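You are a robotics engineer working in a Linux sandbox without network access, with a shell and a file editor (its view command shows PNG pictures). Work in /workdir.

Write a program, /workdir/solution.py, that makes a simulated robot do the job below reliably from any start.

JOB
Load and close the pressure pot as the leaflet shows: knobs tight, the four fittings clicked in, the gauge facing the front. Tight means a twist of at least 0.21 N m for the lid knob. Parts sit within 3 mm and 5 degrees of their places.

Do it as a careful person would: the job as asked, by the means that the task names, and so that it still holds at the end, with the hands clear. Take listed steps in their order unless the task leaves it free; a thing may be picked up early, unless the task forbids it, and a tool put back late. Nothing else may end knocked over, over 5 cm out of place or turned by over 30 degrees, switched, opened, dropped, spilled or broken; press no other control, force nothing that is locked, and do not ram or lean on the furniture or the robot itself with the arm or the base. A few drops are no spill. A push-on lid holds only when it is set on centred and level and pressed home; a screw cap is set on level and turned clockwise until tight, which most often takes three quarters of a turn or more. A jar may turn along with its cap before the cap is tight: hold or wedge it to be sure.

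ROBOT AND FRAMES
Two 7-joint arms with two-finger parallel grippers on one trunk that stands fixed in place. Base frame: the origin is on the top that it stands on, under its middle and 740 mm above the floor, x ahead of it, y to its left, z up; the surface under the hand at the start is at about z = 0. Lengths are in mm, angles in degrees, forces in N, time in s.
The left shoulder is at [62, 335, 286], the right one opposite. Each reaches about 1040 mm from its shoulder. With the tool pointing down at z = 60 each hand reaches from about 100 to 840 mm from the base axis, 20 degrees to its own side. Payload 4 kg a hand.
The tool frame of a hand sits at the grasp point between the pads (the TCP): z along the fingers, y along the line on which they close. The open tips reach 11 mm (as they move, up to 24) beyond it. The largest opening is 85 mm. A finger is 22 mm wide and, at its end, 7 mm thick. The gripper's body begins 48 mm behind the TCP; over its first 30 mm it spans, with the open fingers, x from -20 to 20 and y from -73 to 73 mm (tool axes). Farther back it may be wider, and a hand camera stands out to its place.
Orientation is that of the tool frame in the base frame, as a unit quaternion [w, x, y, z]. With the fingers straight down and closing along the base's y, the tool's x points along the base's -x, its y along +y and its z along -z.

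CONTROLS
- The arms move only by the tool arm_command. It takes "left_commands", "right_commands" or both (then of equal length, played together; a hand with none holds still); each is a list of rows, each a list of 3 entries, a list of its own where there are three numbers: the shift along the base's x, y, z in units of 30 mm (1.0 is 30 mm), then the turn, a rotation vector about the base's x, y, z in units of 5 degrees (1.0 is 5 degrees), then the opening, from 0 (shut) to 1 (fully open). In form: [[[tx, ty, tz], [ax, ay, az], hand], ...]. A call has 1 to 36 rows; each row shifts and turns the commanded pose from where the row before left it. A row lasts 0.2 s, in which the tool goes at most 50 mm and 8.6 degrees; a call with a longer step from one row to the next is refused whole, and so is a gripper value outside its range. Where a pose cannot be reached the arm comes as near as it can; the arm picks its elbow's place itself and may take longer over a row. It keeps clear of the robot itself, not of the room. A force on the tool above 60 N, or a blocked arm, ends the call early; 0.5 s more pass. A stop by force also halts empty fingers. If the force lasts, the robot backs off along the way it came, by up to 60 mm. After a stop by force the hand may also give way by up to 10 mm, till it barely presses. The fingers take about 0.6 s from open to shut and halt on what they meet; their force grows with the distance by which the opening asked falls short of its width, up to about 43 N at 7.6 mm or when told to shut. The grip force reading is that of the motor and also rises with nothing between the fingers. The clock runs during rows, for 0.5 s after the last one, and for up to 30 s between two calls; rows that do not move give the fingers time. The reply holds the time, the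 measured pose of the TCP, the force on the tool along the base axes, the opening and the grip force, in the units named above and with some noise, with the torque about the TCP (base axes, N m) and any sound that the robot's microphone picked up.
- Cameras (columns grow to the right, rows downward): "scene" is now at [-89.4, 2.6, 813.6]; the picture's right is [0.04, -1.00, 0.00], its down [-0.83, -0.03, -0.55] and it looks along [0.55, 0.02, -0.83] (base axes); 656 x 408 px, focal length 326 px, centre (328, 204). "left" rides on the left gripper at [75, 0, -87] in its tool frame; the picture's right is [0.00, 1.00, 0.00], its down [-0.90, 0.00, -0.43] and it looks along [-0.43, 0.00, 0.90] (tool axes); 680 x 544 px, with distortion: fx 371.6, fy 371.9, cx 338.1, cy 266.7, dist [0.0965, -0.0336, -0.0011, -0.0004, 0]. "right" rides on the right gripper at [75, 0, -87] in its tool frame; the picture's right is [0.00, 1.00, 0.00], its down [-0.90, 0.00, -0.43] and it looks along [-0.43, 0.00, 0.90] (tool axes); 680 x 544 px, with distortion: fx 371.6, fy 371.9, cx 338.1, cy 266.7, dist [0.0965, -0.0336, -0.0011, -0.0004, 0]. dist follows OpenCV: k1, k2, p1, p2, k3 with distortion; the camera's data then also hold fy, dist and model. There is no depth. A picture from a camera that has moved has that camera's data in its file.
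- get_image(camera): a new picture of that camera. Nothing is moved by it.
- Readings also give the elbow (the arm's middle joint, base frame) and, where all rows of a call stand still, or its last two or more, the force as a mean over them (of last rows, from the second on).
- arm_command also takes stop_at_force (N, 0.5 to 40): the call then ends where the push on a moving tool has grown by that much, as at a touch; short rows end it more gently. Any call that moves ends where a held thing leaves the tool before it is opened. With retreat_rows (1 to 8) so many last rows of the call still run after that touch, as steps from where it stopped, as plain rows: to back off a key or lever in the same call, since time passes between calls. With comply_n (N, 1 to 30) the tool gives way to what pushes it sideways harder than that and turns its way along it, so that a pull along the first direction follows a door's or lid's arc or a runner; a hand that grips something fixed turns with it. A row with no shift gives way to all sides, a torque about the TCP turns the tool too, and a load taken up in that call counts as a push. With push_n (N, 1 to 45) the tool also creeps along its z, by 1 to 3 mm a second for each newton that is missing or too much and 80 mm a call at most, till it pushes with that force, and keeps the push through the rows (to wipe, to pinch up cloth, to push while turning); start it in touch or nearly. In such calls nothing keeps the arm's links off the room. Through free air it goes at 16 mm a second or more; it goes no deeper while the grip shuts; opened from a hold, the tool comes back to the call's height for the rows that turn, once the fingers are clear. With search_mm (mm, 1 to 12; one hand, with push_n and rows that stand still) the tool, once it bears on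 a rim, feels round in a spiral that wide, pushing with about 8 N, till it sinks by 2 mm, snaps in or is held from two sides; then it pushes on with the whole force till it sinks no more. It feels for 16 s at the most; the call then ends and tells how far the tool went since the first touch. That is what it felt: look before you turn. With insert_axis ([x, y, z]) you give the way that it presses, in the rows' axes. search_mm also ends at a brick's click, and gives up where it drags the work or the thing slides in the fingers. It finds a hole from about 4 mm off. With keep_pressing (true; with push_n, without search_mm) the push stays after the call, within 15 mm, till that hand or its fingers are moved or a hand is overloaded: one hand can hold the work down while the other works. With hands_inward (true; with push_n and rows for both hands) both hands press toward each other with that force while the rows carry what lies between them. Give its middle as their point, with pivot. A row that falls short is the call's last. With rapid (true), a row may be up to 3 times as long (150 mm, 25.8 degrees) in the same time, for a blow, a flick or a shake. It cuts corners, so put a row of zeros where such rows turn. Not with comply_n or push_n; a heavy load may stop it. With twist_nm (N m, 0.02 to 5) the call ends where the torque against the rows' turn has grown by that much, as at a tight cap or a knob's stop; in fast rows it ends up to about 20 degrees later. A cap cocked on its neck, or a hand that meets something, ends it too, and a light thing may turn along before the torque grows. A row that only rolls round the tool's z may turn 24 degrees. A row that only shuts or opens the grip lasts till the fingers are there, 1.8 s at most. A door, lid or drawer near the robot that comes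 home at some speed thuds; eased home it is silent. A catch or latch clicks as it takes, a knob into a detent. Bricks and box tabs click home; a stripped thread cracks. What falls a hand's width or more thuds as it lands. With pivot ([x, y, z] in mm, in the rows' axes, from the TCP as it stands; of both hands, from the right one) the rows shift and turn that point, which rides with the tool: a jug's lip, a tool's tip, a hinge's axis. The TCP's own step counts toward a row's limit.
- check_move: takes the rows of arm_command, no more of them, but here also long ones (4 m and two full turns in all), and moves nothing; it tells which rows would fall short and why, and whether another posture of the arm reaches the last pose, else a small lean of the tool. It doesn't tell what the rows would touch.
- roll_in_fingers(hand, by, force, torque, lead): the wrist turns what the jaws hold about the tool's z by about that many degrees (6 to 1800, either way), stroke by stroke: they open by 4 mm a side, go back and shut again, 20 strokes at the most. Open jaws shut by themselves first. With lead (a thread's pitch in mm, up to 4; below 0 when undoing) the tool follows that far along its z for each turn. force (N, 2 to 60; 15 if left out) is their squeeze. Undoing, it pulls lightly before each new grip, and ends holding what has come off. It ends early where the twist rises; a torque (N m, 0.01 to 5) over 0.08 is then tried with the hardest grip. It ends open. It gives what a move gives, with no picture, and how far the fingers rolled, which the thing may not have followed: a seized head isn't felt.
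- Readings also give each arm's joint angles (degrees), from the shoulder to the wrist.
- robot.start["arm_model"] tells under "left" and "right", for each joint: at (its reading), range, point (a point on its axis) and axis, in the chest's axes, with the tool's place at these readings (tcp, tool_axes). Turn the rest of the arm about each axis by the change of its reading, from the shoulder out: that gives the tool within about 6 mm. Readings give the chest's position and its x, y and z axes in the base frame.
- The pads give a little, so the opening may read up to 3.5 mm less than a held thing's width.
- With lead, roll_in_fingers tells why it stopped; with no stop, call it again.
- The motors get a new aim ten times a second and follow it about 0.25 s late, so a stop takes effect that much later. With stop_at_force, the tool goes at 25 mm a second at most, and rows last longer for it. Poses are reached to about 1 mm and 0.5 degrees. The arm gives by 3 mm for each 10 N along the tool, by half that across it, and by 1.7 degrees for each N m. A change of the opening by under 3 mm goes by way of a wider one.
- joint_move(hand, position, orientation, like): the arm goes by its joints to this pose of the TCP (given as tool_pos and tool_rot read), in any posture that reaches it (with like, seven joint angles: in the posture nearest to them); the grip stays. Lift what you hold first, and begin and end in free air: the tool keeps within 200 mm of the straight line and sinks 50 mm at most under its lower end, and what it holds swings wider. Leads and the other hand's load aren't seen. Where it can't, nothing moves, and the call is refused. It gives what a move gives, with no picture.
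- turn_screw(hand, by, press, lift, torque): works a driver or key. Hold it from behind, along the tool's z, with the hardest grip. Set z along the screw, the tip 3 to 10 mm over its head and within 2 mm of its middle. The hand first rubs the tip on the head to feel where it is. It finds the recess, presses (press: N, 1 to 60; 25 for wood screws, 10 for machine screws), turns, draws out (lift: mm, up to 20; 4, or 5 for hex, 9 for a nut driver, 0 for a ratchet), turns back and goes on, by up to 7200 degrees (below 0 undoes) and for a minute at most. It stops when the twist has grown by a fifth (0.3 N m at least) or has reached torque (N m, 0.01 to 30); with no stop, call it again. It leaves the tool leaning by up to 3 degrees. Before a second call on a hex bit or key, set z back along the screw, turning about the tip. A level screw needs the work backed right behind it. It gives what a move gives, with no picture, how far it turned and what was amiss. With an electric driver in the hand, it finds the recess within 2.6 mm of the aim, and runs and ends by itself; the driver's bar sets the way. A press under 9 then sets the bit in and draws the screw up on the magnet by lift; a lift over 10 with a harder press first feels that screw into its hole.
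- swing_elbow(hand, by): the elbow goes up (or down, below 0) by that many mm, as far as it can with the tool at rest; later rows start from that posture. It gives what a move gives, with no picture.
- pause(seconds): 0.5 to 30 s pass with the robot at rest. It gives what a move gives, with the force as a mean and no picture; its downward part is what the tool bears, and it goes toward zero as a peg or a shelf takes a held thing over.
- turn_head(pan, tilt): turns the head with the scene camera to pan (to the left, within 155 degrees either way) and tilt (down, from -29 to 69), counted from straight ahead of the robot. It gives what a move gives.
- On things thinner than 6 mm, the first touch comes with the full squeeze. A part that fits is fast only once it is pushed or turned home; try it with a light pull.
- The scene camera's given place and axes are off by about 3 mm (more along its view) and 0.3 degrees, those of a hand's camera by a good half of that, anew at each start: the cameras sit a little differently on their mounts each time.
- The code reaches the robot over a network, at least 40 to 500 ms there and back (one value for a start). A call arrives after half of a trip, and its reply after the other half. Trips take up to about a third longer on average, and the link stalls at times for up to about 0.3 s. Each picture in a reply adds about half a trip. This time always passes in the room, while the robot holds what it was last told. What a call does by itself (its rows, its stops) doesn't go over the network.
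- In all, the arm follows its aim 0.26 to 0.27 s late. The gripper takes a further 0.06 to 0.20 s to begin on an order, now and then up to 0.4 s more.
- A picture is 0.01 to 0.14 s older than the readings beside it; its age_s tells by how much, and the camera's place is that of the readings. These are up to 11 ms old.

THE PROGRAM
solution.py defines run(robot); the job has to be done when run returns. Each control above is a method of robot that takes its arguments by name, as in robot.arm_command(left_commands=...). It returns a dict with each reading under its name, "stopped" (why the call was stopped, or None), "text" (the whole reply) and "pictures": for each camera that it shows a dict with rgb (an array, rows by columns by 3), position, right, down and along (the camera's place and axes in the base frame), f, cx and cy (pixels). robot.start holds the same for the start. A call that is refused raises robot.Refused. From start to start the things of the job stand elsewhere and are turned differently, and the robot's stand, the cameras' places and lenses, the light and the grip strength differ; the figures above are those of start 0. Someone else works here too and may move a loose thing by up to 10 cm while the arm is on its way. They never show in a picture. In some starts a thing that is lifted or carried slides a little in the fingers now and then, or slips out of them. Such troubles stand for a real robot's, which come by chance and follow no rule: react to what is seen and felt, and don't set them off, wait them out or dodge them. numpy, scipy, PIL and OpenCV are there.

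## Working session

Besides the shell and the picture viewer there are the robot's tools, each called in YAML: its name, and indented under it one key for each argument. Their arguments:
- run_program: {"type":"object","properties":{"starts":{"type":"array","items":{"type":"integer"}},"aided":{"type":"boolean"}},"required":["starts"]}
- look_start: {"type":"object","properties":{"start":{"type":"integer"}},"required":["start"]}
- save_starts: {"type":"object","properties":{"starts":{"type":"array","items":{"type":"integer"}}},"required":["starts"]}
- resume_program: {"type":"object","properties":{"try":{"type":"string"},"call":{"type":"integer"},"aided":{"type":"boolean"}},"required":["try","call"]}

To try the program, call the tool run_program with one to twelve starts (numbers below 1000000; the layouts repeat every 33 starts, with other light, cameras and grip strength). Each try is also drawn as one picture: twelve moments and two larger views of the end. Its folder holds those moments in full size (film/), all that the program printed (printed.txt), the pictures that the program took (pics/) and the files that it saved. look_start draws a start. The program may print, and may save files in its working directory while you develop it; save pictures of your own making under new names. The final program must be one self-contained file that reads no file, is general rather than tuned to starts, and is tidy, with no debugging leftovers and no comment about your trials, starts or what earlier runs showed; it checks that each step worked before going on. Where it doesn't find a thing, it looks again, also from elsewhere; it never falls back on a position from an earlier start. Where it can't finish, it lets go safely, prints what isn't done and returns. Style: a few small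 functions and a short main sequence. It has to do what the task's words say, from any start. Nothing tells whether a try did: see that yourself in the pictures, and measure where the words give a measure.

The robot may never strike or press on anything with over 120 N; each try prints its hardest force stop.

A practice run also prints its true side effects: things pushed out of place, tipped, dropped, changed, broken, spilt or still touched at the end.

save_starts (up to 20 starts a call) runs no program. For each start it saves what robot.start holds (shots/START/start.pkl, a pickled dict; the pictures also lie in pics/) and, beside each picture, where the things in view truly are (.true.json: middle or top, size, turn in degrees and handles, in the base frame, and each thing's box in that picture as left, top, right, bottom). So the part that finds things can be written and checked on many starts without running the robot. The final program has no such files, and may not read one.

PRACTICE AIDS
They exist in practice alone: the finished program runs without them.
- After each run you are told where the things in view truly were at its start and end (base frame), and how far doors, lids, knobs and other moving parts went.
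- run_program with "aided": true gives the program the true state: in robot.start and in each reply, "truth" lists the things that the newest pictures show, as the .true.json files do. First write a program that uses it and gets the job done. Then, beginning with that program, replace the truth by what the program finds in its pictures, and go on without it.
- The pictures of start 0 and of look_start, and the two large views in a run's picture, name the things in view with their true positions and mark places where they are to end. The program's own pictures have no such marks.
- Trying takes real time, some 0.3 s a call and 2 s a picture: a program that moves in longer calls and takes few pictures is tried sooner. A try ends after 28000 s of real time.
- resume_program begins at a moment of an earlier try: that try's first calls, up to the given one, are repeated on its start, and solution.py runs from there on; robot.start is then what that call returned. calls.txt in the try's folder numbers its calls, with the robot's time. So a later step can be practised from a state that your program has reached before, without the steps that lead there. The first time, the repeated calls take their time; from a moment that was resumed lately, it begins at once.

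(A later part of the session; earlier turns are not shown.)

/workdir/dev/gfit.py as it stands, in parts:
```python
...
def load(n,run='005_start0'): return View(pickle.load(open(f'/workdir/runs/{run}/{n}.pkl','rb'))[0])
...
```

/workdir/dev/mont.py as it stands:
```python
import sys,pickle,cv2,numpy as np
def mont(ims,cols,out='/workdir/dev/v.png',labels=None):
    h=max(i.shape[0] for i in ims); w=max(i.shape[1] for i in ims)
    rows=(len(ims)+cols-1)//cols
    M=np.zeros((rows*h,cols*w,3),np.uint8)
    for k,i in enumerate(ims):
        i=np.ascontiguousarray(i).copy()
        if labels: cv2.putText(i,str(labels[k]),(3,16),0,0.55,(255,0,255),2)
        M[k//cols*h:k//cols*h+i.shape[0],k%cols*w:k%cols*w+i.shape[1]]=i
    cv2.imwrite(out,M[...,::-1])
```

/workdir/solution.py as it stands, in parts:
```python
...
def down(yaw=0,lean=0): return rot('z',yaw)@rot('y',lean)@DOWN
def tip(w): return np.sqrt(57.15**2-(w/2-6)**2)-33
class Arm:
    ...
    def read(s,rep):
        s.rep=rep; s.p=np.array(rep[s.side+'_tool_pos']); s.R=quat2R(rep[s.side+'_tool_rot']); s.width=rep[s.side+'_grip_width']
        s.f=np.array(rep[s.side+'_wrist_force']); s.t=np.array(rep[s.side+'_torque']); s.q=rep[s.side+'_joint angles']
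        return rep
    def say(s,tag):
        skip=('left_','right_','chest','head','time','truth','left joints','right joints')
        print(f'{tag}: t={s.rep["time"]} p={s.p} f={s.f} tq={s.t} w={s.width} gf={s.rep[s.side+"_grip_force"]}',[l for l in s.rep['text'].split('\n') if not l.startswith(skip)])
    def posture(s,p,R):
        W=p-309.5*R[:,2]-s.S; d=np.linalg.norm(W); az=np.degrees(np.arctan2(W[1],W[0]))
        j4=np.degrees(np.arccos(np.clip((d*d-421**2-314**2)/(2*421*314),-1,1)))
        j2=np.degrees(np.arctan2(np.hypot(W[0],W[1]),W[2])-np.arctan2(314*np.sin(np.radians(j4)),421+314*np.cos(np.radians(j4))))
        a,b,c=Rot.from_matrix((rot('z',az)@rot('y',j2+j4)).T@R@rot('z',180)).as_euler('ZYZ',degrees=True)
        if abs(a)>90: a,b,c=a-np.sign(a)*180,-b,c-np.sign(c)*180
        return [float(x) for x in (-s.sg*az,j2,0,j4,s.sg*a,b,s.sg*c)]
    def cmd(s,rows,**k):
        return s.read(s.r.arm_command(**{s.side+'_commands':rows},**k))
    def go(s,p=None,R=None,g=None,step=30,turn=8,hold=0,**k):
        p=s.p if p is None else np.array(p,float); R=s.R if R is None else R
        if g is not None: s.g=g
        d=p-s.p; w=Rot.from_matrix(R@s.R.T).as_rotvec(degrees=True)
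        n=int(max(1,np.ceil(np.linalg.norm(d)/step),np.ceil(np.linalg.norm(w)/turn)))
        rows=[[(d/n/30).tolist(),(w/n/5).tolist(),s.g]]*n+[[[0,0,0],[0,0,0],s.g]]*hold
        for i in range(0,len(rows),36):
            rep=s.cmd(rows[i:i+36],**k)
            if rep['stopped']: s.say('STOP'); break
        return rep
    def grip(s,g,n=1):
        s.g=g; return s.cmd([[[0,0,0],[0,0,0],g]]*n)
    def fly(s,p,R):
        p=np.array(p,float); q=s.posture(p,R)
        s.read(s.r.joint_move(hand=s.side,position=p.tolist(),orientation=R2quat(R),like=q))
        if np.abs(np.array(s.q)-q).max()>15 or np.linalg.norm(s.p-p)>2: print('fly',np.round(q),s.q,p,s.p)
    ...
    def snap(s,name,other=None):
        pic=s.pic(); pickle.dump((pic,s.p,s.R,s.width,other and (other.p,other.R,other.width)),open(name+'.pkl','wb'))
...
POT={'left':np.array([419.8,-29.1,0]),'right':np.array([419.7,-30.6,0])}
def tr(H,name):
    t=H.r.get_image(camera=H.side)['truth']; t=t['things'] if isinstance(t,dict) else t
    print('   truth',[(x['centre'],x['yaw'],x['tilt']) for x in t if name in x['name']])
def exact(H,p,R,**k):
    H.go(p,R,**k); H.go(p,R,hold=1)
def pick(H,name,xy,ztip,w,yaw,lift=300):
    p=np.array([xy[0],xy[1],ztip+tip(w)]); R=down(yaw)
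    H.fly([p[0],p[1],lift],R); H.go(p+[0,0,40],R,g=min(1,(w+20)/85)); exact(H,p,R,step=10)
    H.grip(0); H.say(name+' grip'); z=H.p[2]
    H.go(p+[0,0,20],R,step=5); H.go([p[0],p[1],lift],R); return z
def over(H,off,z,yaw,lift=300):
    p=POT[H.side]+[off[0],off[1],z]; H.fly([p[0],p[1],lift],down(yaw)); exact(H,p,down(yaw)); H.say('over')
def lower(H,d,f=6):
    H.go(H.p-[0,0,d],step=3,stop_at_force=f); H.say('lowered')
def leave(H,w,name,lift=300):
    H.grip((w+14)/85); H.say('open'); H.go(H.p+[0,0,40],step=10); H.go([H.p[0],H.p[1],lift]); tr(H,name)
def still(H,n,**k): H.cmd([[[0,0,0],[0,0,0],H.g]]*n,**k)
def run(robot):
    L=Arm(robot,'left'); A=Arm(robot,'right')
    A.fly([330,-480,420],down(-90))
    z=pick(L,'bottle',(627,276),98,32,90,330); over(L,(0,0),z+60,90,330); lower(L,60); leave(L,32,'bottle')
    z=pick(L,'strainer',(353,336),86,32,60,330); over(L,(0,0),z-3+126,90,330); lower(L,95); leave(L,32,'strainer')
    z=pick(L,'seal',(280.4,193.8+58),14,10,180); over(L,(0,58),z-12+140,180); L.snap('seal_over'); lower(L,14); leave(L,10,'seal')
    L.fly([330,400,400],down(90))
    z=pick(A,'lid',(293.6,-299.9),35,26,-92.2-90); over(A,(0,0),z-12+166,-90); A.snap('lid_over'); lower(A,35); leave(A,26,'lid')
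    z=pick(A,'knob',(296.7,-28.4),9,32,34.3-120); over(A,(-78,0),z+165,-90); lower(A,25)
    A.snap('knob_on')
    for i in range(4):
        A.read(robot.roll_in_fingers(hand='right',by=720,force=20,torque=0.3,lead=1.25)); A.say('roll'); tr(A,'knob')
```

run_program:
  starts: [0]
  aided: true

```text
start 0: the program ran to its end; ended at 187 s after 84 calls; force stops 4, the hardest at 72 N; side effects: none; picture: runs/009_start0/film.png
truly, at the start (base frame, mm): sealant bottle middle [627.0, 276.0, 57.0], turned 41.0 degrees; neck strainer middle [353.0, 336.0, 50.0], turned 161.0 degrees; lid seal middle [281.0, 193.0, 16.0], turned -90.0 degrees; pot lid middle [294.0, -287.0, 31.0], turned 178.0 degrees; lid knob middle [255.0, 85.0, 12.0], turned 12.0 degrees; lid knob middle [333.0, -107.0, 12.0], turned 6.0 degrees; lid knob middle [297.0, -28.0, 12.0], turned -56.0 degrees; dip tube middle [456.0, 200.0, 90.0], turned -58.0 degrees; pressure gauge middle [515.0, -150.0, 34.0], turned 129.0 degrees; safety valve middle [536.0, 44.0, 24.0], turned 148.0 degrees; air regulator middle [565.0, -288.0, 26.0], turned -20.0 degrees; fittings rack middle [485.0, -270.0, 13.0], turned -90.0 degrees; lid rest middle [331.0, -274.0, 6.0], turned -120.0 degrees; leaflet middle [697.0, -237.0, 133.0], turned -90.0 degrees; strainer rack middle [396.0, 315.0, 43.0], turned -78.0 degrees; tube stand middle [456.0, 200.0, 70.0], turned -58.0 degrees
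truly, at the end (base frame, mm): sealant bottle middle [419.0, -30.0, 65.0], turned 41.0 degrees; neck strainer middle [420.0, -31.0, 86.0], turned -169.0 degrees; lid seal middle [420.0, -28.0, 132.0], turned -90.0 degrees; pot lid middle [408.0, -29.0, 154.0], turned -90.0 degrees; lid knob middle [255.0, 85.0, 12.0], turned 12.0 degrees; lid knob middle [333.0, -107.0, 12.0], turned 6.0 degrees; lid knob middle [297.0, -28.0, 12.0], turned -56.0 degrees; dip tube middle [456.0, 200.0, 90.0], turned -58.0 degrees; pressure gauge middle [515.0, -150.0, 34.0], turned 129.0 degrees; safety valve middle [536.0, 44.0, 24.0], turned 148.0 degrees; air regulator middle [565.0, -288.0, 26.0], turned -20.0 degrees; seal rest middle [280.0, 193.0, 6.0], turned -90.0 degrees; tube stand middle [456.0, 200.0, 70.0], turned -58.0 degrees; lid rest middle [332.0, -273.0, 6.0], turned -120.0 degrees; strainer rack middle [397.0, 315.0, 43.0], turned -78.0 degrees; fittings rack middle [485.0, -270.0, 13.0], turned -90.0 degrees
 ['stops so far: 2, the hardest at 72 N', 'stopped in row 6 (right hand): the force on the tool passed its limit at 71 N (the readings are from after the stop); the commanded pose is now the measured one']
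STOP: t=159.8 p=[296.3 -19.3 131.2] f=[-5.3 -0.2  3.5] tq=[-0.01 -0.16 -0.02] w=53.3 gf=0.0 ['stops so far: 3, the hardest at 72 N', 'stopped in row 3 (right hand): the force on the tool passed its limit at 71 N (the readings are from after the stop); the commanded pose is now the measured one']
knob grip: t=161.6 p=[297.5 -19.2 130.4] f=[-0.1  0.2  0.2] tq=[ 0.01  0.   -0.04] w=0.0 gf=34.2 ['stops so far: 3, the hardest at 72 N']
STOP: t=164.5 p=[291.7 -19.5 102.6] f=[-0.6  0.2  1.2] tq=[-0.03 -0.09 -0.03] w=0.0 gf=0.1 ['stops so far: 4, the hardest at 72 N', 'stopped in row 10 (right hand): the force on the tool passed its limit at 60 N (the readings are from after the stop); the commanded pose is now the measured one']
over: t=170.7 p=[341.6 -30.4 295.3] f=[-0.3  0.1 -0.7] tq=[ 0.03 -0.04  0.02] w=0.0 gf=0.2 ['stops so far: 4, the hardest at 72 N']
lowered: t=173.5 p=[340.7 -31.  270. ] f=[-0.4 -0.2  0.6] tq=[-0.01 -0.01 -0.01] w=0.0 gf=0.0 ['stops so far: 4, the hardest at 72 N']
roll: t=176.6 p=[340.8 -31.5 270.8] f=[ 1.3 -0.3 -0.1] tq=[0.02 0.03 0.01] w=0.0 gf=0.0 ['stops so far: 4, the hardest at 72 N', 'fingers rolled: 0.0', 'strokes: 0', 'stopped: the jaws are shut, and hold nothing']
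   truth [([255.0, 85.0, 12.0], 12.0, 0), ([333.0, -107.0, 12.0], 6.0, 0), ([297.0, -28.0, 12.0], -56.0, 0)]
roll: t=179.8 p=[340.8 -31.5 270.8] f=[ 0.6  0.6 -0.7] tq=[ 0.   -0.06  0.01] w=0.0 gf=0.0 ['stops so far: 4, the hardest at 72 N', 'fingers rolled: 0.0', 'strokes: 0', 'stopped: the jaws are shut, and hold nothing']
   truth [([255.0, 85.0, 12.0], 12.0, 0), ([333.0, -107.0, 12.0], 6.0, 0), ([297.0, -28.0, 12.0], -56.0, 0)]
roll: t=182.9 p=[340.8 -31.5 270.8] f=[0.2 0.5 0.4] tq=[0.03 0.02 0.03] w=0.0 gf=0.0 ['stops so far: 4, the hardest at 72 N', 'fingers rolled: 0.0', 'strokes: 0', 'stopped: the jaws are shut, and hold nothing']
   truth [([255.0, 85.0, 12.0], 12.0, 0), ([333.0, -107.0, 12.0], 6.0, 0), ([297.0, -28.0, 12.0], -56.0, 0)]
roll: t=186.1 p=[340.8 -31.5 270.8] f=[-0.4 -0.4  0.2] tq=[-0.01  0.    0.03] w=0.0 gf=0.0 ['stops so far: 4, the hardest at 72 N', 'fingers rolled: 0.0', 'strokes: 0', 'stopped: the jaws are shut, and hold nothing']
   truth [([255.0, 85.0, 12.0], 12.0, 0), ([333.0, -107.0, 12.0], 6.0, 0), ([297.0, -28.0, 12.0], -56.0, 0)]
```

```bash
cd /workdir; d=$(ls -d runs/* | tail -1); echo $d; cut -c1-420 $d/printed.txt | head -24
```

```text
runs/009_start0
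bottle grip: t=15.2 p=[626.8 276.3 121.3] f=[ 0.1 -0.5  0.2] tq=[ 0.02 -0.01 -0.03] w=31.4 gf=42.2 []
over: t=25.8 p=[419.7 -28.9 181.2] f=[-0.5 -0.1 -3.5] tq=[ 0.01  0.02 -0.01] w=31.4 gf=43.0 []
STOP: t=30.7 p=[419.7 -29.2 129.8] f=[ 0.4  0.2 -2. ] tq=[ 0.07 -0.03 -0.01] w=31.4 gf=43.3 ["stopped in row 20 (left hand): the force on the tool changed by as much as was asked; the commanded pose now lies on the row's line, as far along as the tool got"]
lowered: t=30.7 p=[419.7 -29.2 129.8] f=[ 0.4  0.2 -2. ] tq=[ 0.07 -0.03 -0.01] w=31.4 gf=43.3 ["stopped in row 20 (left hand): the force on the tool changed by as much as was asked; the commanded pose now lies on the row's line, as far along as the tool got"]
open: t=32.1 p=[419.8 -29.4 130. ] f=[ 0.  -0.4 -0.2] tq=[-0.01  0.01  0.  ] w=46.4 gf=0.0 []
   truth [([419.0, -30.0, 65.0], 41.0, 0)]
strainer grip: t=48.6 p=[353.4 336.4 109.5] f=[ 0.5  0.7 -1. ] tq=[-0.04  0.    0.  ] w=33.1 gf=42.8 []
over: t=60.8 p=[419.5 -29.4 231.9] f=[ 0.1 -0.3 -0.4] tq=[ 0.02  0.01 -0.03] w=33.1 gf=42.4 []
STOP: t=68.2 p=[420.  -30.3 144.8] f=[0.8 1.  0.4] tq=[-0.03 -0.02 -0.02] w=33.1 gf=42.9 ["stopped in row 32 (left hand): the force on the tool changed by as much as was asked; the commanded pose now lies on the row's line, as far along as the tool got"]
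lowered: t=68.2 p=[420.  -30.3 144.8] f=[0.8 1.  0.4] tq=[-0.03 -0.02 -0.02] w=33.1 gf=42.9 ["stopped in row 32 (left hand): the force on the tool changed by as much as was asked; the commanded pose now lies on the row's line, as far along as the tool got"]
open: t=69.5 p=[419.9 -30.4 144.7] f=[ 0.7 -0.8 -0.5] tq=[ 0.03 -0.04 -0.02] w=46.3 gf=0.1 []
   truth [([420.0, -31.0, 86.0], -169.0, 0)]
seal grip: t=86.8 p=[280.2 251.5  39.2] f=[1.8 0.4 2.3] tq=[-0.03 -0.03  0.01] w=11.1 gf=42.7 []
over: t=99.4 p=[419.1  28.4 167.9] f=[0.6 0.5 0. ] tq=[ 0.01 -0.01  0.02] w=11.1 gf=42.7 []
STOP: t=102.3 p=[419.4  30.  156.4] f=[ 0.6 -0.5  1. ] tq=[0.02 0.   0.  ] w=11.1 gf=43.2 ["stopped in row 5 (left hand): the force on the tool changed by as much as was asked; the commanded pose now lies on the row's line, as far along as the tool got"]
lowered: t=102.3 p=[419.4  30.  156.4] f=[ 0.6 -0.5  1. ] tq=[0.02 0.   0.  ] w=11.1 gf=43.2 ["stopped in row 5 (left hand): the force on the tool changed by as much as was asked; the commanded pose now lies on the row's line, as far along as the tool got"]
open: t=103.6 p=[419.4  30.  156.3] f=[ 0.2 -0.4 -0.8] tq=[ 0.01 -0.02  0.  ] w=24.0 gf=0.0 []
   truth [([419.0, -30.0, 65.0], 41.0, 0), ([419.0, -28.0, 132.0], -90.0, 1), ([280.0, 193.0, 6.0], -90.0, 0)]
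lid grip: t=131.1 p=[ 293.5 -299.1   58.4] f=[-0.5  0.4 -0.1] tq=[-0.03 -0.03  0.01] w=26.1 gf=43.0 []
over: t=142.6 p=[419.7 -30.6 211.7] f=[ 0.3  0.5 -3.2] tq=[-0.02 -0.02 -0.05] w=26.1 gf=42.5 []
STOP: t=146.5 p=[420.1 -30.  185.7] f=[ 1.  -0.2 -4.3] tq=[ 0.01 -0.01 -0.01] w=26.1 gf=42.9 ["stopped in row 11 (right hand): the force on the tool changed by as much as was asked; the commanded pose now lies on the row's line, as far along as the tool got"]
lowered: t=146.5 p=[420.1 -30.  185.7] f=[ 1.  -0.2 -4.3] tq=[ 0.01 -0.01 -0.01] w=26.1 gf=42.9 ["stopped in row 11 (right hand): the force on the tool changed by as much as was asked; the commanded pose now lies on the row's line, as far along as the tool got"]
open: t=147.9 p=[419.9 -29.7 186.4] f=[ 0.4 -0.7  0.8] tq=[-0.01 -0.02 -0.03] w=40.2 gf=0.1 []
   truth [([419.0, -28.0, 132.0], -90.0, 0), ([408.0, -29.0, 157.0], -90.0, 3), ([255.0, 85.0, 12.0], 12.0, 0), ([333.0, -107.0, 12.0], 6.0, 0), ([297.0, -28.0, 12.0], -56.0, 0), ([332.0, -273.0, 6.0], -120.0, 0)]
```

```bash
cd /workdir; python3 - <<'E'
s=open('solution.py').read()
s=s[:s.index('def run(robot)')]
s=s.replace("if rep['stopped']: s.say('STOP'); break","if rep['stopped']: break").replace("[l for l in s.rep['text']","[l[:110] for l in s.rep['text']").replace("skip=('left_',","skip=('stops so','left_',")
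open('dev/lib2.py','w').write(s)
s+='''
def run(robot):
    L=Arm(robot,'left'); A=Arm(robot,'right')
    A.grip(.6); A.go([340,-100,350]); A.fly([330,-480,420],down(-90))
    z=pick(L,'knob',(254.6,85.5),9,32,12+90); over(L,(-78,0),z+165,90); lower(L,25)
    L.snap('knob_on'); tr(L,'knob')
    for i in range(4):
        L.read(robot.roll_in_fingers(hand='left',by=720,force=20,torque=0.3,lead=1.25)); L.say('roll'); tr(L,'knob')
'''
open('solution.py','w').write(s)
E
```

```text
(no output)
```

resume_program:
  try: "009_start0"
  call: 84
  aided: true

```text
start 0: the program ran to its end; ended at 381 s after 24 calls; force stops 4, the hardest at 90 N; side effects: none; picture: runs/010_start0/film.png
truly, at the start (base frame, mm): sealant bottle middle [627.0, 276.0, 57.0], turned 41.0 degrees; neck strainer middle [353.0, 336.0, 50.0], turned 161.0 degrees; lid seal middle [281.0, 193.0, 16.0], turned -90.0 degrees; pot lid middle [294.0, -287.0, 31.0], turned 178.0 degrees; lid knob middle [255.0, 85.0, 12.0], turned 12.0 degrees; lid knob middle [333.0, -107.0, 12.0], turned 6.0 degrees; lid knob middle [297.0, -28.0, 12.0], turned -56.0 degrees; dip tube middle [456.0, 200.0, 90.0], turned -58.0 degrees; pressure gauge middle [515.0, -150.0, 34.0], turned 129.0 degrees; safety valve middle [536.0, 44.0, 24.0], turned 148.0 degrees; air regulator middle [565.0, -288.0, 26.0], turned -20.0 degrees; fittings rack middle [485.0, -270.0, 13.0], turned -90.0 degrees; lid rest middle [331.0, -274.0, 6.0], turned -120.0 degrees; leaflet middle [697.0, -237.0, 133.0], turned -90.0 degrees; strainer rack middle [396.0, 315.0, 43.0], turned -78.0 degrees; tube stand middle [456.0, 200.0, 70.0], turned -58.0 degrees
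truly, at the end (base frame, mm): pot lid middle [406.0, -30.0, 158.0], turned -90.0 degrees; lid knob middle [342.0, -30.0, 154.0], turned 178.0 degrees; lid knob middle [333.0, -107.0, 12.0], turned 6.0 degrees; lid knob middle [297.0, -28.0, 12.0], turned -56.0 degrees; dip tube middle [456.0, 200.0, 90.0], turned -58.0 degrees; pressure gauge middle [515.0, -150.0, 34.0], turned 129.0 degrees; air regulator middle [565.0, -288.0, 26.0], turned -20.0 degrees; seal rest middle [281.0, 193.0, 6.0], turned -90.0 degrees; tube stand middle [456.0, 200.0, 70.0], turned -58.0 degrees; lid rest middle [331.0, -274.0, 6.0], turned -120.0 degrees; fittings rack middle [485.0, -270.0, 13.0], turned -90.0 degrees; strainer rack middle [397.0, 314.0, 43.0], turned -78.0 degrees; leaflet middle [697.0, -237.0, 133.0], turned -90.0 degrees
fly [-29.  -1.   0.  86.  -0.  94. 119.] [-12.2, -1.2, 16.6, 86.9, 0.5, 94.2, 118.9] [ 330. -480.  420.] [ 329.8 -480.   420.5]
knob grip: t=202.2 p=[255.   85.6  32.3] f=[0.1 0.5 0.3] tq=[-0.01 -0.04 -0.01] w=31.4 gf=43.3 []
over: t=212.0 p=[340.9 -28.9 197.7] f=[0.9 0.4 0.3] tq=[0.03 0.01 0.04] w=31.4 gf=43.2 []
lowered: t=214.8 p=[341.9 -29.9 180.2] f=[-0.1 -0.2  0.3] tq=[-0.02 -0.08  0.  ] w=31.4 gf=42.8 ['stopped in row 9 (left hand): the force on the tool changed by as much as was asked; the commanded pose now li']
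   truth [([342.0, -30.0, 159.0], 0.0, 0), ([333.0, -107.0, 12.0], 6.0, 0), ([297.0, -28.0, 12.0], -56.0, 0)]
roll: t=276.8 p=[342.  -30.6 178. ] f=[-0.3  0.   0. ] tq=[-0.03  0.01  0.01] w=47.7 gf=0.2 ['fingers rolled: 720.0', 'strokes: 6']
   truth [([342.0, -30.0, 157.0], 0.0, 0), ([333.0, -107.0, 12.0], 6.0, 0), ([297.0, -28.0, 12.0], -56.0, 0)]
roll: t=339.6 p=[342.4 -30.3 175.6] f=[ 0.4 -0.3 -0.5] tq=[-0.02  0.01 -0.04] w=47.7 gf=0.1 ['fingers rolled: 720.0', 'strokes: 6']
   truth [([342.0, -30.0, 154.0], 0.0, 0), ([333.0, -107.0, 12.0], 6.0, 0), ([297.0, -28.0, 12.0], -56.0, 0)]
roll: t=367.4 p=[342.3 -29.8 175. ] f=[-0.6  0.3 -0.2] tq=[0.02 0.   0.01] w=48.2 gf=0.0 ['fingers rolled: 182.0', 'strokes: 4', 'stopped: the twist at the wrist rose to the torque asked for']
   truth [([342.0, -30.0, 154.0], 178.0, 0), ([333.0, -107.0, 12.0], 6.0, 0), ([297.0, -28.0, 12.0], -56.0, 0)]
roll: t=380.6 p=[342.2 -29.7 175. ] f=[ 0.7 -0.5  0.5] tq=[0.   0.01 0.03] w=48.2 gf=0.1 ['fingers rolled: 1.0', 'strokes: 2', 'stopped: the twist at the wrist rose to the torque asked for']
   truth [([342.0, -30.0, 154.0], 178.0, 0), ([333.0, -107.0, 12.0], 6.0, 0), ([297.0, -28.0, 12.0], -56.0, 0)]
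```

```bash
cd /workdir; ls runs/010_start0/film | tr '\n' ' '; cd dev; python3 -c "
from gfit import *
import glob
fs=sorted(glob.glob('../runs/010_start0/film/*'))
ims=[load('seal_over','009_start0').rgb[60:460,90:590],load('lid_over','009_start0').rgb[60:460,90:590],load('knob_on','010_start0').rgb[60:460,90:590]]
e=[cv2.imread(f)[...,::-1] for f in fs[-2:]]; print([i.shape for i in e])
ims+=[cv2.resize(i,(750,int(750*i.shape[0]/i.shape[1]))) for i in e]
M=np.vstack([np.hstack(ims[:3]),np.hstack([i[:min(j.shape[0] for j in ims[3:])] for i in ims[3:]])]); cv2.imwrite('v.png',M[...,::-1])
"
```

```text
00_0s.png 01_19s.png 02_35s.png 03_46s.png 04_66s.png 05_84s.png 06_113s.png 07_136s.png 08_162s.png 09_180s.png 10_277s.png 11_381s.png [(400, 640, 3), (400, 640, 3)]
```

View /workdir/dev/v.png

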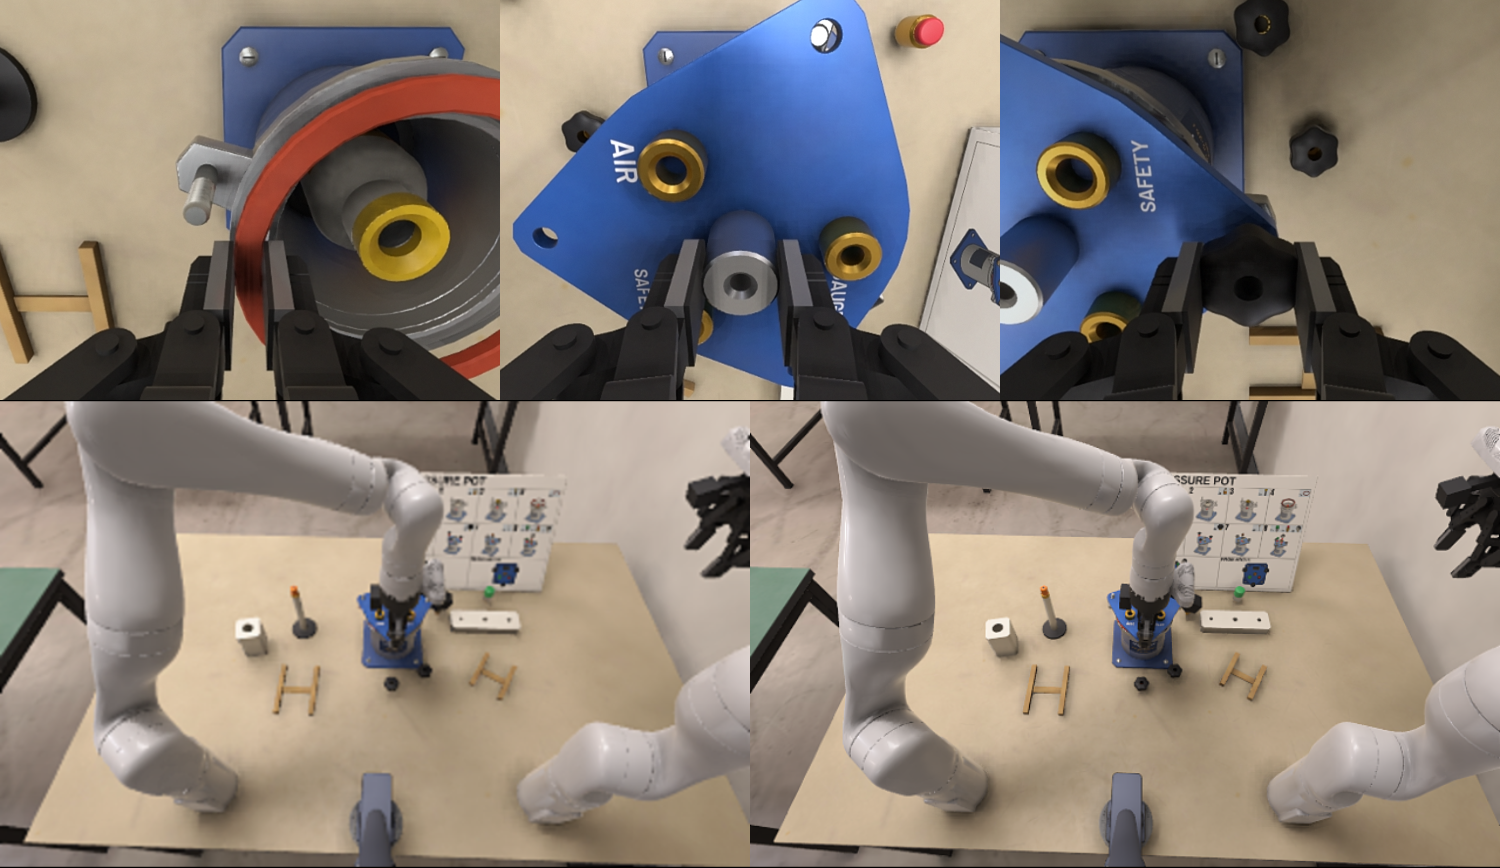

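```bash
cd /workdir; grep -n "14[0-9]\.[0-9] s" runs/009_start0/calls.txt; cp dev/lib2.py solution.py; cat >> solution.py <<'E'
def screw(H,name):
    Z=[0,0,0]; H.say('on')
    for i in range(9):
        rep=H.cmd([[[0,0,-1.25/15/30],[0,0,-4.8],H.g]]*12,twist_nm=0.1); H.say('stroke')
        turned=rep['stopped']
        if turned: break
        H.cmd([[Z,Z,.55]]+[[Z,[0,0,4.8],.55]]*10+[[Z,Z,0]]) if i==0 else H.cmd([[Z,Z,.55]]+[[Z,[0,0,4.8],.55]]*12+[[Z,Z,0]])
def run(robot):
    L=Arm(robot,'left'); A=Arm(robot,'right')
    lower(A,35); tr(A,'pot lid')
    still(A,3,push_n=15,search_mm=3); A.say('search'); tr(A,'pot lid')
    leave(A,26,'pot lid')
    z=pick(A,'knob',(254.6,84.5),9,32,12+90-240); over(A,(-78,0),z+165,-60); lower(A,25); A.grip(.55); A.go(A.p+[0,0,30]); tr(A,'lid '); A.go(A.p-[0,0,32]); A.grip(0); A.say('regrip')
    Z=[0,0,0]
    A.grip(.55); A.cmd([[Z,[0,0,4],.55]]*3); A.grip(0)
    for i in range(9):
        rep=A.cmd([[[0,0,-1.25/18/30],[0,0,-4],0]]*12,twist_nm=0.1); A.say('stroke')
        if rep['stopped']: break
        A.cmd([[Z,Z,.55]]+[[Z,[0,0,4],.55]]*12+[[Z,Z,.55],[Z,Z,0]]); A.say('back')
    tr(A,'lid')
    A.cmd([[Z,[0,0,-.4],0]]*36,twist_nm=0.3); A.say('tight'); still(A,5); A.say('still'); tr(A,'lid')
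    leave(A,32,'lid')
E
```

```text
57:57 141.3 s arm_command
58:58 142.6 s arm_command
59:59 143.1 s get_image
60:60 146.5 s arm_command
61:61 147.9 s arm_command
62:62 149.7 s arm_command
```

resume_program:
  try: "009_start0"
  call: 59
  aided: true

```text
start 0: the program ran to its end; ended at 283 s after 48 calls; force stops 0; side effects: none; picture: runs/011_start0/film.png
truly, at the start (base frame, mm): sealant bottle middle [627.0, 276.0, 57.0], turned 41.0 degrees; neck strainer middle [353.0, 336.0, 50.0], turned 161.0 degrees; lid seal middle [281.0, 193.0, 16.0], turned -90.0 degrees; pot lid middle [294.0, -287.0, 31.0], turned 178.0 degrees; lid knob middle [255.0, 85.0, 12.0], turned 12.0 degrees; lid knob middle [333.0, -107.0, 12.0], turned 6.0 degrees; lid knob middle [297.0, -28.0, 12.0], turned -56.0 degrees; dip tube middle [456.0, 200.0, 90.0], turned -58.0 degrees; pressure gauge middle [515.0, -150.0, 34.0], turned 129.0 degrees; safety valve middle [536.0, 44.0, 24.0], turned 148.0 degrees; air regulator middle [565.0, -288.0, 26.0], turned -20.0 degrees; fittings rack middle [485.0, -270.0, 13.0], turned -90.0 degrees; lid rest middle [331.0, -274.0, 6.0], turned -120.0 degrees; leaflet middle [697.0, -237.0, 133.0], turned -90.0 degrees; strainer rack middle [396.0, 315.0, 43.0], turned -78.0 degrees; tube stand middle [456.0, 200.0, 70.0], turned -58.0 degrees
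truly, at the end (base frame, mm): sealant bottle middle [419.0, -30.0, 65.0], turned 41.0 degrees; neck strainer middle [420.0, -30.0, 86.0], turned -168.0 degrees; lid seal middle [419.0, -28.0, 132.0], turned -91.0 degrees; pot lid middle [406.0, -31.0, 156.0], turned -90.0 degrees; lid knob middle [342.0, -30.0, 154.0], turned -8.0 degrees; lid knob middle [333.0, -107.0, 12.0], turned 6.0 degrees; lid knob middle [297.0, -28.0, 12.0], turned -56.0 degrees; dip tube middle [456.0, 200.0, 90.0], turned -58.0 degrees; pressure gauge middle [515.0, -150.0, 34.0], turned 129.0 degrees; safety valve middle [536.0, 44.0, 24.0], turned 148.0 degrees; air regulator middle [565.0, -288.0, 26.0], turned -20.0 degrees; strainer rack middle [397.0, 314.0, 43.0], turned -78.0 degrees; tube stand middle [456.0, 200.0, 70.0], turned -58.0 degrees; seal rest middle [281.0, 193.0, 6.0], turned -90.0 degrees; lid rest middle [331.0, -274.0, 6.0], turned -120.0 degrees; fittings rack middle [485.0, -270.0, 13.0], turned -90.0 degrees
0, 0), ([333.0, -107.0, 12.0], 6.0, 0), ([297.0, -28.0, 12.0], -56.0, 0), ([331.0, -274.0, 6.0], -120.0, 0)]
regrip: t=202.6 p=[343.  -31.6 178.2] f=[0.9 0.  0.1] tq=[ 0.04 -0.02 -0.01] w=31.6 gf=42.7 []
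stroke: t=211.2 p=[341.6 -29.6 177.9] f=[-0.2  2.1  1.2] tq=[-0.15  0.13 -0.02] w=31.3 gf=42.9 []
back: t=216.4 p=[342.6 -29.8 177.5] f=[0.6 2.3 0.2] tq=[ 0.05 -0.01  0.  ] w=31.3 gf=42.6 []
stroke: t=220.2 p=[341.5 -29.7 176.8] f=[-1.7  2.1  1.2] tq=[-0.06  0.03 -0.02] w=31.3 gf=43.0 []
back: t=226.0 p=[342.  -30.1 176.1] f=[-0.4  2.7 -1. ] tq=[-0.01 -0.02 -0.05] w=31.3 gf=42.2 []
stroke: t=229.7 p=[341.7 -29.9 175.4] f=[-0.2  0.6 -0.3] tq=[-0.04  0.02  0.04] w=31.3 gf=42.0 []
back: t=235.2 p=[342.1 -30.  175.4] f=[ 0.   1.3 -0.3] tq=[ 0.04 -0.02 -0.01] w=31.3 gf=42.7 []
stroke: t=238.9 p=[341.9 -30.  174.5] f=[-2.5  1.   0.9] tq=[-0.06  0.07 -0.03] w=31.3 gf=43.1 []
back: t=244.9 p=[342.1 -29.8 173.7] f=[0.9 2.4 1. ] tq=[-0.06 -0.01  0.  ] w=31.3 gf=42.6 []
stroke: t=248.6 p=[341.8 -29.9 172.8] f=[ 1.5 -1.6  0.1] tq=[0.01 0.25 0.  ] w=31.3 gf=41.8 []
back: t=254.4 p=[342.3 -30.  172.6] f=[-0.4  0.6 -0.1] tq=[ 0.   -0.03 -0.01] w=31.3 gf=42.6 []
stroke: t=258.2 p=[341.6 -29.5 171.9] f=[-2.3 -1.1  2.6] tq=[ 0.08  0.24 -0.1 ] w=31.3 gf=42.3 []
back: t=264.9 p=[342.  -29.9 171.5] f=[-0.8  1.8 -0.5] tq=[ 0.41  0.01 -0.01] w=31.3 gf=43.0 []
stroke: t=266.4 p=[342.  -30.  171.4] f=[1.  2.6 1.1] tq=[ 0.11  0.01 -0.13] w=31.3 gf=42.8 ['stopped in row 3 (right hand): the torque grew by the amount asked; the commanded pose is now the measured one']
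   truth [([419.0, -28.0, 132.0], -91.0, 0), ([407.0, -31.0, 154.0], -90.0, 0), ([342.0, -30.0, 154.0], 64.0, 0), ([333.0, -107.0, 12.0], 6.0, 0), ([297.0, -28.0, 12.0], -56.0, 0), ([331.0, -274.0, 6.0], -120.0, 0)]
tight: t=275.2 p=[342.  -30.1 171. ] f=[-1.8  0.2  0.5] tq=[ 0.02 -0.01  0.09] w=31.3 gf=42.7 []
still: t=277.1 p=[342.  -30.1 171. ] f=[-2.2 -0.3  0.7] tq=[0.01 0.01 0.05] w=31.3 gf=42.9 []
   truth [([419.0, -28.0, 132.0], -91.0, 0), ([406.0, -31.0, 156.0], -90.0, 3), ([342.0, -30.0, 154.0], -8.0, 0), ([333.0, -107.0, 12.0], 6.0, 0), ([297.0, -28.0, 12.0], -56.0, 0), ([331.0, -274.0, 6.0], -120.0, 0)]
open: t=279.1 p=[342.4 -29.9 171.4] f=[ 0.4 -0.3  0.4] tq=[ 0.02 -0.02  0.  ] w=46.5 gf=0.0 []
   truth [([419.0, -28.0, 132.0], -91.0, 0), ([406.0, -31.0, 156.0], -90.0, 3), ([342.0, -30.0, 154.0], -8.0, 0), ([333.0, -107.0, 12.0], 6.0, 0), ([297.0, -28.0, 12.0], -56.0, 0), ([331.0, -274.0, 6.0], -120.0, 0)]
```

```bash
cd /workdir; d=$(ls -d runs/* | tail -1); echo $d; cut -c1-330 $d/printed.txt | head -12
```

```text
runs/011_start0
lowered: t=142.2 p=[420.4 -30.2 185.6] f=[ 0.5  0.7 -4.8] tq=[0.01 0.04 0.  ] w=26.1 gf=42.8 ['stopped in row 11 (right hand): the force on the tool changed by as much as was asked; the commanded pose now ']
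   truth [([407.0, -29.0, 159.0], -90.0, 1)]
search: t=160.6 p=[419.7 -32.2 180.2] f=[6.1 6.6 2.4] tq=[ 0.18  0.01 -0.21] w=26.1 gf=42.7 ['the right tool went since the first touch: [-0.3, -1.9, -0.9]']
   truth [([407.0, -31.0, 154.0], -90.0, 0)]
open: t=163.6 p=[419.6 -32.2 180.3] f=[-0.2 -0.5  0.2] tq=[-0.02 -0.02  0.02] w=40.4 gf=0.1 []
   truth [([407.0, -31.0, 154.0], -90.0, 0)]
knob grip: t=180.1 p=[255.2  84.   32.5] f=[0.1 0.1 0.1] tq=[ 0.01 -0.01  0.02] w=31.4 gf=42.3 []
over: t=193.6 p=[342.3 -30.6 196.4] f=[ 0.5  0.2 -0.5] tq=[0.03 0.01 0.  ] w=31.4 gf=42.8 []
lowered: t=196.2 p=[342.4 -30.7 180.3] f=[ 0.9 -0.1  0.3] tq=[-0.06  0.06  0.04] w=31.4 gf=42.4 ['stopped in row 8 (right hand): the force on the tool changed by as much as was asked; the commanded pose now l']
   truth [([419.0, -28.0, 132.0], -91.0, 0), ([342.0, -30.0, 159.0], 90.0, 0), ([333.0, -107.0, 12.0], 6.0, 0), ([297.0, -28.0, 12.0], -56.0, 0), ([331.0, -274.0, 6.0], -120.0, 0)]
regrip: t=202.6 p=[343.  -31.6 178.2] f=[0.9 0.  0.1] tq=[ 0.04 -0.02 -0.01] w=31.6 gf=42.7 []
stroke: t=211.2 p=[341.6 -29.6 177.9] f=[-0.2  2.1  1.2] tq=[-0.15  0.13 -0.02] w=31.3 gf=42.9 []
```

```bash
cd /workdir
tail -2 runs/011_start0/calls.txt; cp dev/lib2.py solution.py; cat >> solution.py <<'E'
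Z=[0,0,0]
def leanpick(H,c,yaw,lean,w,depth):
    R=down(yaw,lean); p=np.array(c)-R[:,2]*(tip(w)-depth); pre=p-R[:,2]*50
    H.fly([pre[0]-40,pre[1],300],R); H.go([pre[0]-40,pre[1],pre[2]+60],R,g=(w+16)/85); H.go(pre,R); exact(H,p,R,step=10); H.grip(0); H.say('grip')
    rel=H.R.T@(np.array(c)-H.p); H.go(pre,R,step=10); H.go([pre[0]-40,pre[1],300],R); return rel
def stud(a): return POT['right']+78*np.array([np.cos(np.radians(a)),np.sin(np.radians(a)),0])
def rundown(A,a,flat):
    p=stud(a)+[0,0,178]; R=down(flat); A.fly(p+[0,0,100],R); A.go(p,R,g=.55); A.go(p,R); A.grip(0); A.say('regrip')
    for i in range(9):
        rep=A.cmd([[[0,0,-1.25/18/30],[0,0,-4],0]]*12,twist_nm=0.1)
        if rep['stopped']: break
        A.cmd([[Z,Z,.55]]+[[Z,[0,0,4],.55]]*12+[[Z,Z,.55],[Z,Z,0]])
    A.say(f'stroke {i}'); tr(A,'lid ')
    for k in range(8):
        A.cmd([[Z,[0,0,-.5],0]]*4+[[Z,Z,0]]*6); print('  +10',A.t[2], A.q[6])
        if A.t[2]>.4: break
    A.grip(.55); A.go(A.p+[0,0,100]); tr(A,'lid')
def run(robot):
    L=Arm(robot,'left'); A=Arm(robot,'right')
    for c,yaw,a in (((296.7,-28.4,16),-26,70),((332.7,-107.4,16),36,-70)):
        rel=leanpick(A,c,yaw,-20,32,9)
        R=down(a+180,-20); p=stud(a)+[0,0,181]-R@rel
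        A.fly(p+[0,0,100],R); exact(A,p,R); lower(A,25); A.grip(.55); A.go(A.p-R[:,2]*50); A.go(A.p+[0,0,60]); tr(A,'knob')
    rundown(A,70,-50); rundown(A,-70,-10)
E
```

```text
106 282.4 s arm_command
107 282.9 s get_image
```

resume_program:
  try: "011_start0"
  call: 107
  aided: true

```text
start 0: the program crashed; ended at 338 s after 25 calls; force stops 0; side effects: pot knob is still touched; picture: runs/012_start0/film.png
truly, at the start (base frame, mm): sealant bottle middle [627.0, 276.0, 57.0], turned 41.0 degrees; neck strainer middle [353.0, 336.0, 50.0], turned 161.0 degrees; lid seal middle [281.0, 193.0, 16.0], turned -90.0 degrees; pot lid middle [294.0, -287.0, 31.0], turned 178.0 degrees; lid knob middle [255.0, 85.0, 12.0], turned 12.0 degrees; lid knob middle [333.0, -107.0, 12.0], turned 6.0 degrees; lid knob middle [297.0, -28.0, 12.0], turned -56.0 degrees; dip tube middle [456.0, 200.0, 90.0], turned -58.0 degrees; pressure gauge middle [515.0, -150.0, 34.0], turned 129.0 degrees; safety valve middle [536.0, 44.0, 24.0], turned 148.0 degrees; air regulator middle [565.0, -288.0, 26.0], turned -20.0 degrees; fittings rack middle [485.0, -270.0, 13.0], turned -90.0 degrees; lid rest middle [331.0, -274.0, 6.0], turned -120.0 degrees; leaflet middle [697.0, -237.0, 133.0], turned -90.0 degrees; strainer rack middle [396.0, 315.0, 43.0], turned -78.0 degrees; tube stand middle [456.0, 200.0, 70.0], turned -58.0 degrees
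truly, at the end (base frame, mm): lid seal middle [419.0, -28.0, 132.0], turned -91.0 degrees; pot lid middle [406.0, -31.0, 156.0], turned -90.0 degrees; lid knob middle [342.0, -30.0, 154.0], turned -11.0 degrees; lid knob middle [277.0, -120.0, 281.0], turned 6.0 degrees; lid knob middle [447.0, 43.0, 159.0], turned -140.0 degrees; dip tube middle [456.0, 200.0, 90.0], turned -58.0 degrees; pressure gauge middle [515.0, -150.0, 34.0], turned 129.0 degrees; air regulator middle [565.0, -288.0, 26.0], turned -20.0 degrees; lid rest middle [331.0, -274.0, 6.0], turned -120.0 degrees; strainer rack middle [397.0, 314.0, 43.0], turned -78.0 degrees; fittings rack middle [485.0, -270.0, 13.0], turned -90.0 degrees; seal rest middle [281.0, 193.0, 6.0], turned -90.0 degrees; tube stand middle [456.0, 200.0, 70.0], turned -58.0 degrees
grip: t=294.7 p=[293.  -25.8  29.8] f=[ 0.6 -0.3  0.2] tq=[ 0.01 -0.02  0.04] w=31.8 gf=42.9 []
lowered: t=309.0 p=[448.1  47.1 177.7] f=[-2.8  1.1  1.4] tq=[ 0.01  0.   -0.02] w=31.8 gf=42.7 ['stopped in row 8 (right hand): the force on the tool changed by as much as was asked; the commanded pose now l']
   truth [([342.0, -30.0, 154.0], -11.0, 0), ([333.0, -107.0, 12.0], 6.0, 0), ([447.0, 43.0, 159.0], -140.0, 0)]
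grip: t=332.5 p=[ 329.  -110.1   29. ] f=[-0.6  0.2  0.7] tq=[-0.03  0.    0.  ] w=31.6 gf=42.8 []
Traceback (most recent call last):
  File "solution.py", line 93, in run
    A.fly(p+[0,0,100],R); exact(A,p,R); lower(A,25); A.grip(.55); A.go(A.p-R[:,2]*50); A.go(A.p+[0,0,60]); tr(A,'knob')
    ~~~~~^^^^^^^^^^^^^^^
  File "solution.py", line 44, in fly
    s.read(s.r.joint_move(hand=s.side,position=p.tolist(),orientation=R2quat(R),like=q))
           ~~~~~~~~~~~~~~^^^^^^^^^^^^^^^^^^^^^^^^^^^^^^^^^^^^^^^^^^^^^^^^^^^^^^^^^^^^^^
Refused: it found no way there; nothing moved
```

```bash
cd /workdir; d=$(ls -d runs/* | tail -1); echo $d; cut -c1-250 $d/printed.txt | head -9; tail -1 $d/calls.txt
```

```text
runs/012_start0
grip: t=294.7 p=[293.  -25.8  29.8] f=[ 0.6 -0.3  0.2] tq=[ 0.01 -0.02  0.04] w=31.8 gf=42.9 []
lowered: t=309.0 p=[448.1  47.1 177.7] f=[-2.8  1.1  1.4] tq=[ 0.01  0.   -0.02] w=31.8 gf=42.7 ['stopped in row 8 (right hand): the force on the tool changed by as much as was asked; the commanded pose now l']
   truth [([342.0, -30.0, 154.0], -11.0, 0), ([333.0, -107.0, 12.0], 6.0, 0), ([447.0, 43.0, 159.0], -140.0, 0)]
grip: t=332.5 p=[ 329.  -110.1   29. ] f=[-0.6  0.2  0.7] tq=[-0.03  0.    0.  ] w=31.6 gf=42.8 []
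Traceback (most recent call last):
131 337.9 s arm_command
```

```bash
cd /workdir; python3 - <<'E'
s=open('solution.py').read()
s=s[:s.index('def run(robot)')]
open('dev/lib3.py','w').write(s)
s+='''
def run(robot):
    L=Arm(robot,'left'); A=Arm(robot,'right'); A.g=0
    a=-70; rel=np.array([0,0,tip(32)-9]); R=down(a+180,-20); p=stud(a)+[0,0,181]-R@rel
    print(A.p,A.q,np.round(A.posture(p+[0,0,100],R)))
    p0,R0=A.p.copy(),A.R.copy()
    for name,pp,RR in (('same',p+[0,0,100],R),('high',p+[0,0,160],R),('spin',p0,down(110)),('spin0',p0,down(-60)),('spin1',p0,down(-160)),('nolean',p+[0,0,100],down(110)),('same',p+[0,0,100],R)):
        t=A.rep['time']
        try: A.fly(pp,RR); print(name,'ok',A.q,A.rep['time']-t)
        except robot.Refused as e: print(name,e,np.round(A.posture(pp,RR)))
    exact(A,p,R); lower(A,25); A.grip(.55); A.go(A.p-R[:,2]*50); A.go(A.p+[0,0,60]); tr(A,'knob')
    rundown(A,70,-50); rundown(A,-70,-10)
'''
open('solution.py','w').write(s)
E
```

```text
(no output)
```

resume_program:
  try: "012_start0"
  call: 131
  aided: true

```text
start 0: the program ran to its end; ended at 540 s after 58 calls; force stops 0; side effects: none; picture: runs/013_start0/film.png
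truly, at the start (base frame, mm): sealant bottle middle [627.0, 276.0, 57.0], turned 41.0 degrees; neck strainer middle [353.0, 336.0, 50.0], turned 161.0 degrees; lid seal middle [281.0, 193.0, 16.0], turned -90.0 degrees; pot lid middle [294.0, -287.0, 31.0], turned 178.0 degrees; lid knob middle [255.0, 85.0, 12.0], turned 12.0 degrees; lid knob middle [333.0, -107.0, 12.0], turned 6.0 degrees; lid knob middle [297.0, -28.0, 12.0], turned -56.0 degrees; dip tube middle [456.0, 200.0, 90.0], turned -58.0 degrees; pressure gauge middle [515.0, -150.0, 34.0], turned 129.0 degrees; safety valve middle [536.0, 44.0, 24.0], turned 148.0 degrees; air regulator middle [565.0, -288.0, 26.0], turned -20.0 degrees; fittings rack middle [485.0, -270.0, 13.0], turned -90.0 degrees; lid rest middle [331.0, -274.0, 6.0], turned -120.0 degrees; leaflet middle [697.0, -237.0, 133.0], turned -90.0 degrees; strainer rack middle [396.0, 315.0, 43.0], turned -78.0 degrees; tube stand middle [456.0, 200.0, 70.0], turned -58.0 degrees
truly, at the end (base frame, mm): pot lid middle [406.0, -31.0, 155.0], turned -90.0 degrees; lid knob middle [342.0, -30.0, 154.0], turned -11.0 degrees; lid knob middle [447.0, -103.0, 156.0], turned -158.0 degrees; lid knob middle [447.0, 43.0, 157.0], turned -146.0 degrees; dip tube middle [456.0, 200.0, 90.0], turned -58.0 degrees; pressure gauge middle [515.0, -150.0, 34.0], turned 129.0 degrees; safety valve middle [536.0, 44.0, 24.0], turned 148.0 degrees; air regulator middle [565.0, -288.0, 26.0], turned -20.0 degrees; fittings rack middle [485.0, -270.0, 13.0], turned -90.0 degrees; leaflet middle [697.0, -237.0, 133.0], turned -90.0 degrees; lid rest middle [331.0, -274.0, 6.0], turned -120.0 degrees; strainer rack middle [397.0, 314.0, 43.0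], turned -78.0 degrees; tube stand middle [456.0, 200.0, 70.0], turned -58.0 degrees; seal rest middle [281.0, 193.0, 6.0], turned -90.0 degrees
17.5, 0.5, -26.4, 107.8, 0.2, 71.8, -113.8] 14.300000000000011
fly [ 44.  -0.   0. 108.  -0.  72.  76.] [16.8, 0.3, -27.1, 107.9, 0.1, 71.6, 75.8] [ 272.5 -123.   299.1] [ 272.5 -122.8  299.4]
spin0 ok [16.8, 0.3, -27.1, 107.9, 0.1, 71.6, 75.8] 10.699999999999989
fly [ 44.  -0.   0. 108.  -0.  72. -24.] [17.7, 0.4, -26.1, 107.7, 0.1, 71.8, -23.7] [ 272.5 -123.   299.1] [ 272.9 -123.1  299.4]
spin1 ok [17.7, 0.4, -26.1, 107.7, 0.1, 71.8, -23.7] 6.100000000000023
nolean ok [28.3, 19.8, -1.8, 84.6, 0.6, 75.6, -100.2] 4.899999999999977
same ok [14.8, 19.7, -1.5, 88.2, -20.3, 74.4, -80.5] 2.2000000000000455
lowered: t=381.2 p=[ 448.2 -107.6  177.1] f=[3.  2.  0.2] tq=[-0.1   0.05 -0.06] w=31.8 gf=42.7 ['stopped in row 8 (right hand): the force on the tool changed by as much as was asked; the commanded pose now l']
   truth [([342.0, -30.0, 154.0], -11.0, 0), ([447.0, -103.0, 159.0], 80.0, 0), ([447.0, 43.0, 159.0], -140.0, 0)]
regrip: t=399.7 p=[447.6  42.1 178.2] f=[2.  1.9 1.4] tq=[0.02 0.02 0.02] w=31.4 gf=42.9 []
stroke 2: t=429.6 p=[445.   44.4 174.3] f=[-1.7  0.5  0. ] tq=[-0.02 -0.07 -0.05] w=31.4 gf=42.5 ['stopped in row 10 (right hand): the torque grew by the amount asked; the commanded pose is now the measured on']
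   truth [([342.0, -30.0, 154.0], -11.0, 0), ([447.0, -103.0, 159.0], 80.0, 0), ([447.0, 43.0, 157.0], -66.0, 0), ([331.0, -274.0, 6.0], -120.0, 0)]
  +10 0.01 -69.6
  +10 0.0 -78.4
  +10 0.06 -87.4
  +10 0.05 -96.1
  +10 0.08 -105.2
  +10 0.03 -113.3
  +10 0.03 -122.2
  +10 -0.02 -131.5
   truth [([406.0, -31.0, 155.0], -90.0, 1), ([342.0, -30.0, 154.0], -11.0, 0), ([447.0, -103.0, 159.0], 80.0, 0), ([447.0, 43.0, 157.0], -146.0, 0), ([331.0, -274.0, 6.0], -120.0, 0)]
regrip: t=477.8 p=[ 447.  -103.5  178.6] f=[0.6 2.1 2.9] tq=[-0.04  0.    0.  ] w=31.6 gf=42.3 []
stroke 3: t=511.7 p=[ 446.6 -103.5  173.9] f=[-0.4  0.5  0.8] tq=[ 0.   -0.05 -0.06] w=31.6 gf=42.4 ['stopped in row 9 (right hand): the torque grew by the amount asked; the commanded pose is now the measured one']
   truth [([342.0, -30.0, 154.0], -11.0, 0), ([447.0, -103.0, 156.0], -78.0, 0), ([447.0, 43.0, 157.0], -146.0, 0), ([331.0, -274.0, 6.0], -120.0, 0)]
  +10 0.01 -9.7
  +10 0.04 -18.4
  +10 0.04 -27.2
  +10 0.02 -35.7
  +10 0.06 -44.4
  +10 0.02 -52.3
  +10 0.04 -60.8
  +10 0.04 -69.4
   truth [([406.0, -31.0, 155.0], -90.0, 1), ([342.0, -30.0, 154.0], -11.0, 0), ([447.0, -103.0, 156.0], -158.0, 0), ([447.0, 43.0, 157.0], -146.0, 0), ([331.0, -274.0, 6.0], -120.0, 0)]
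```

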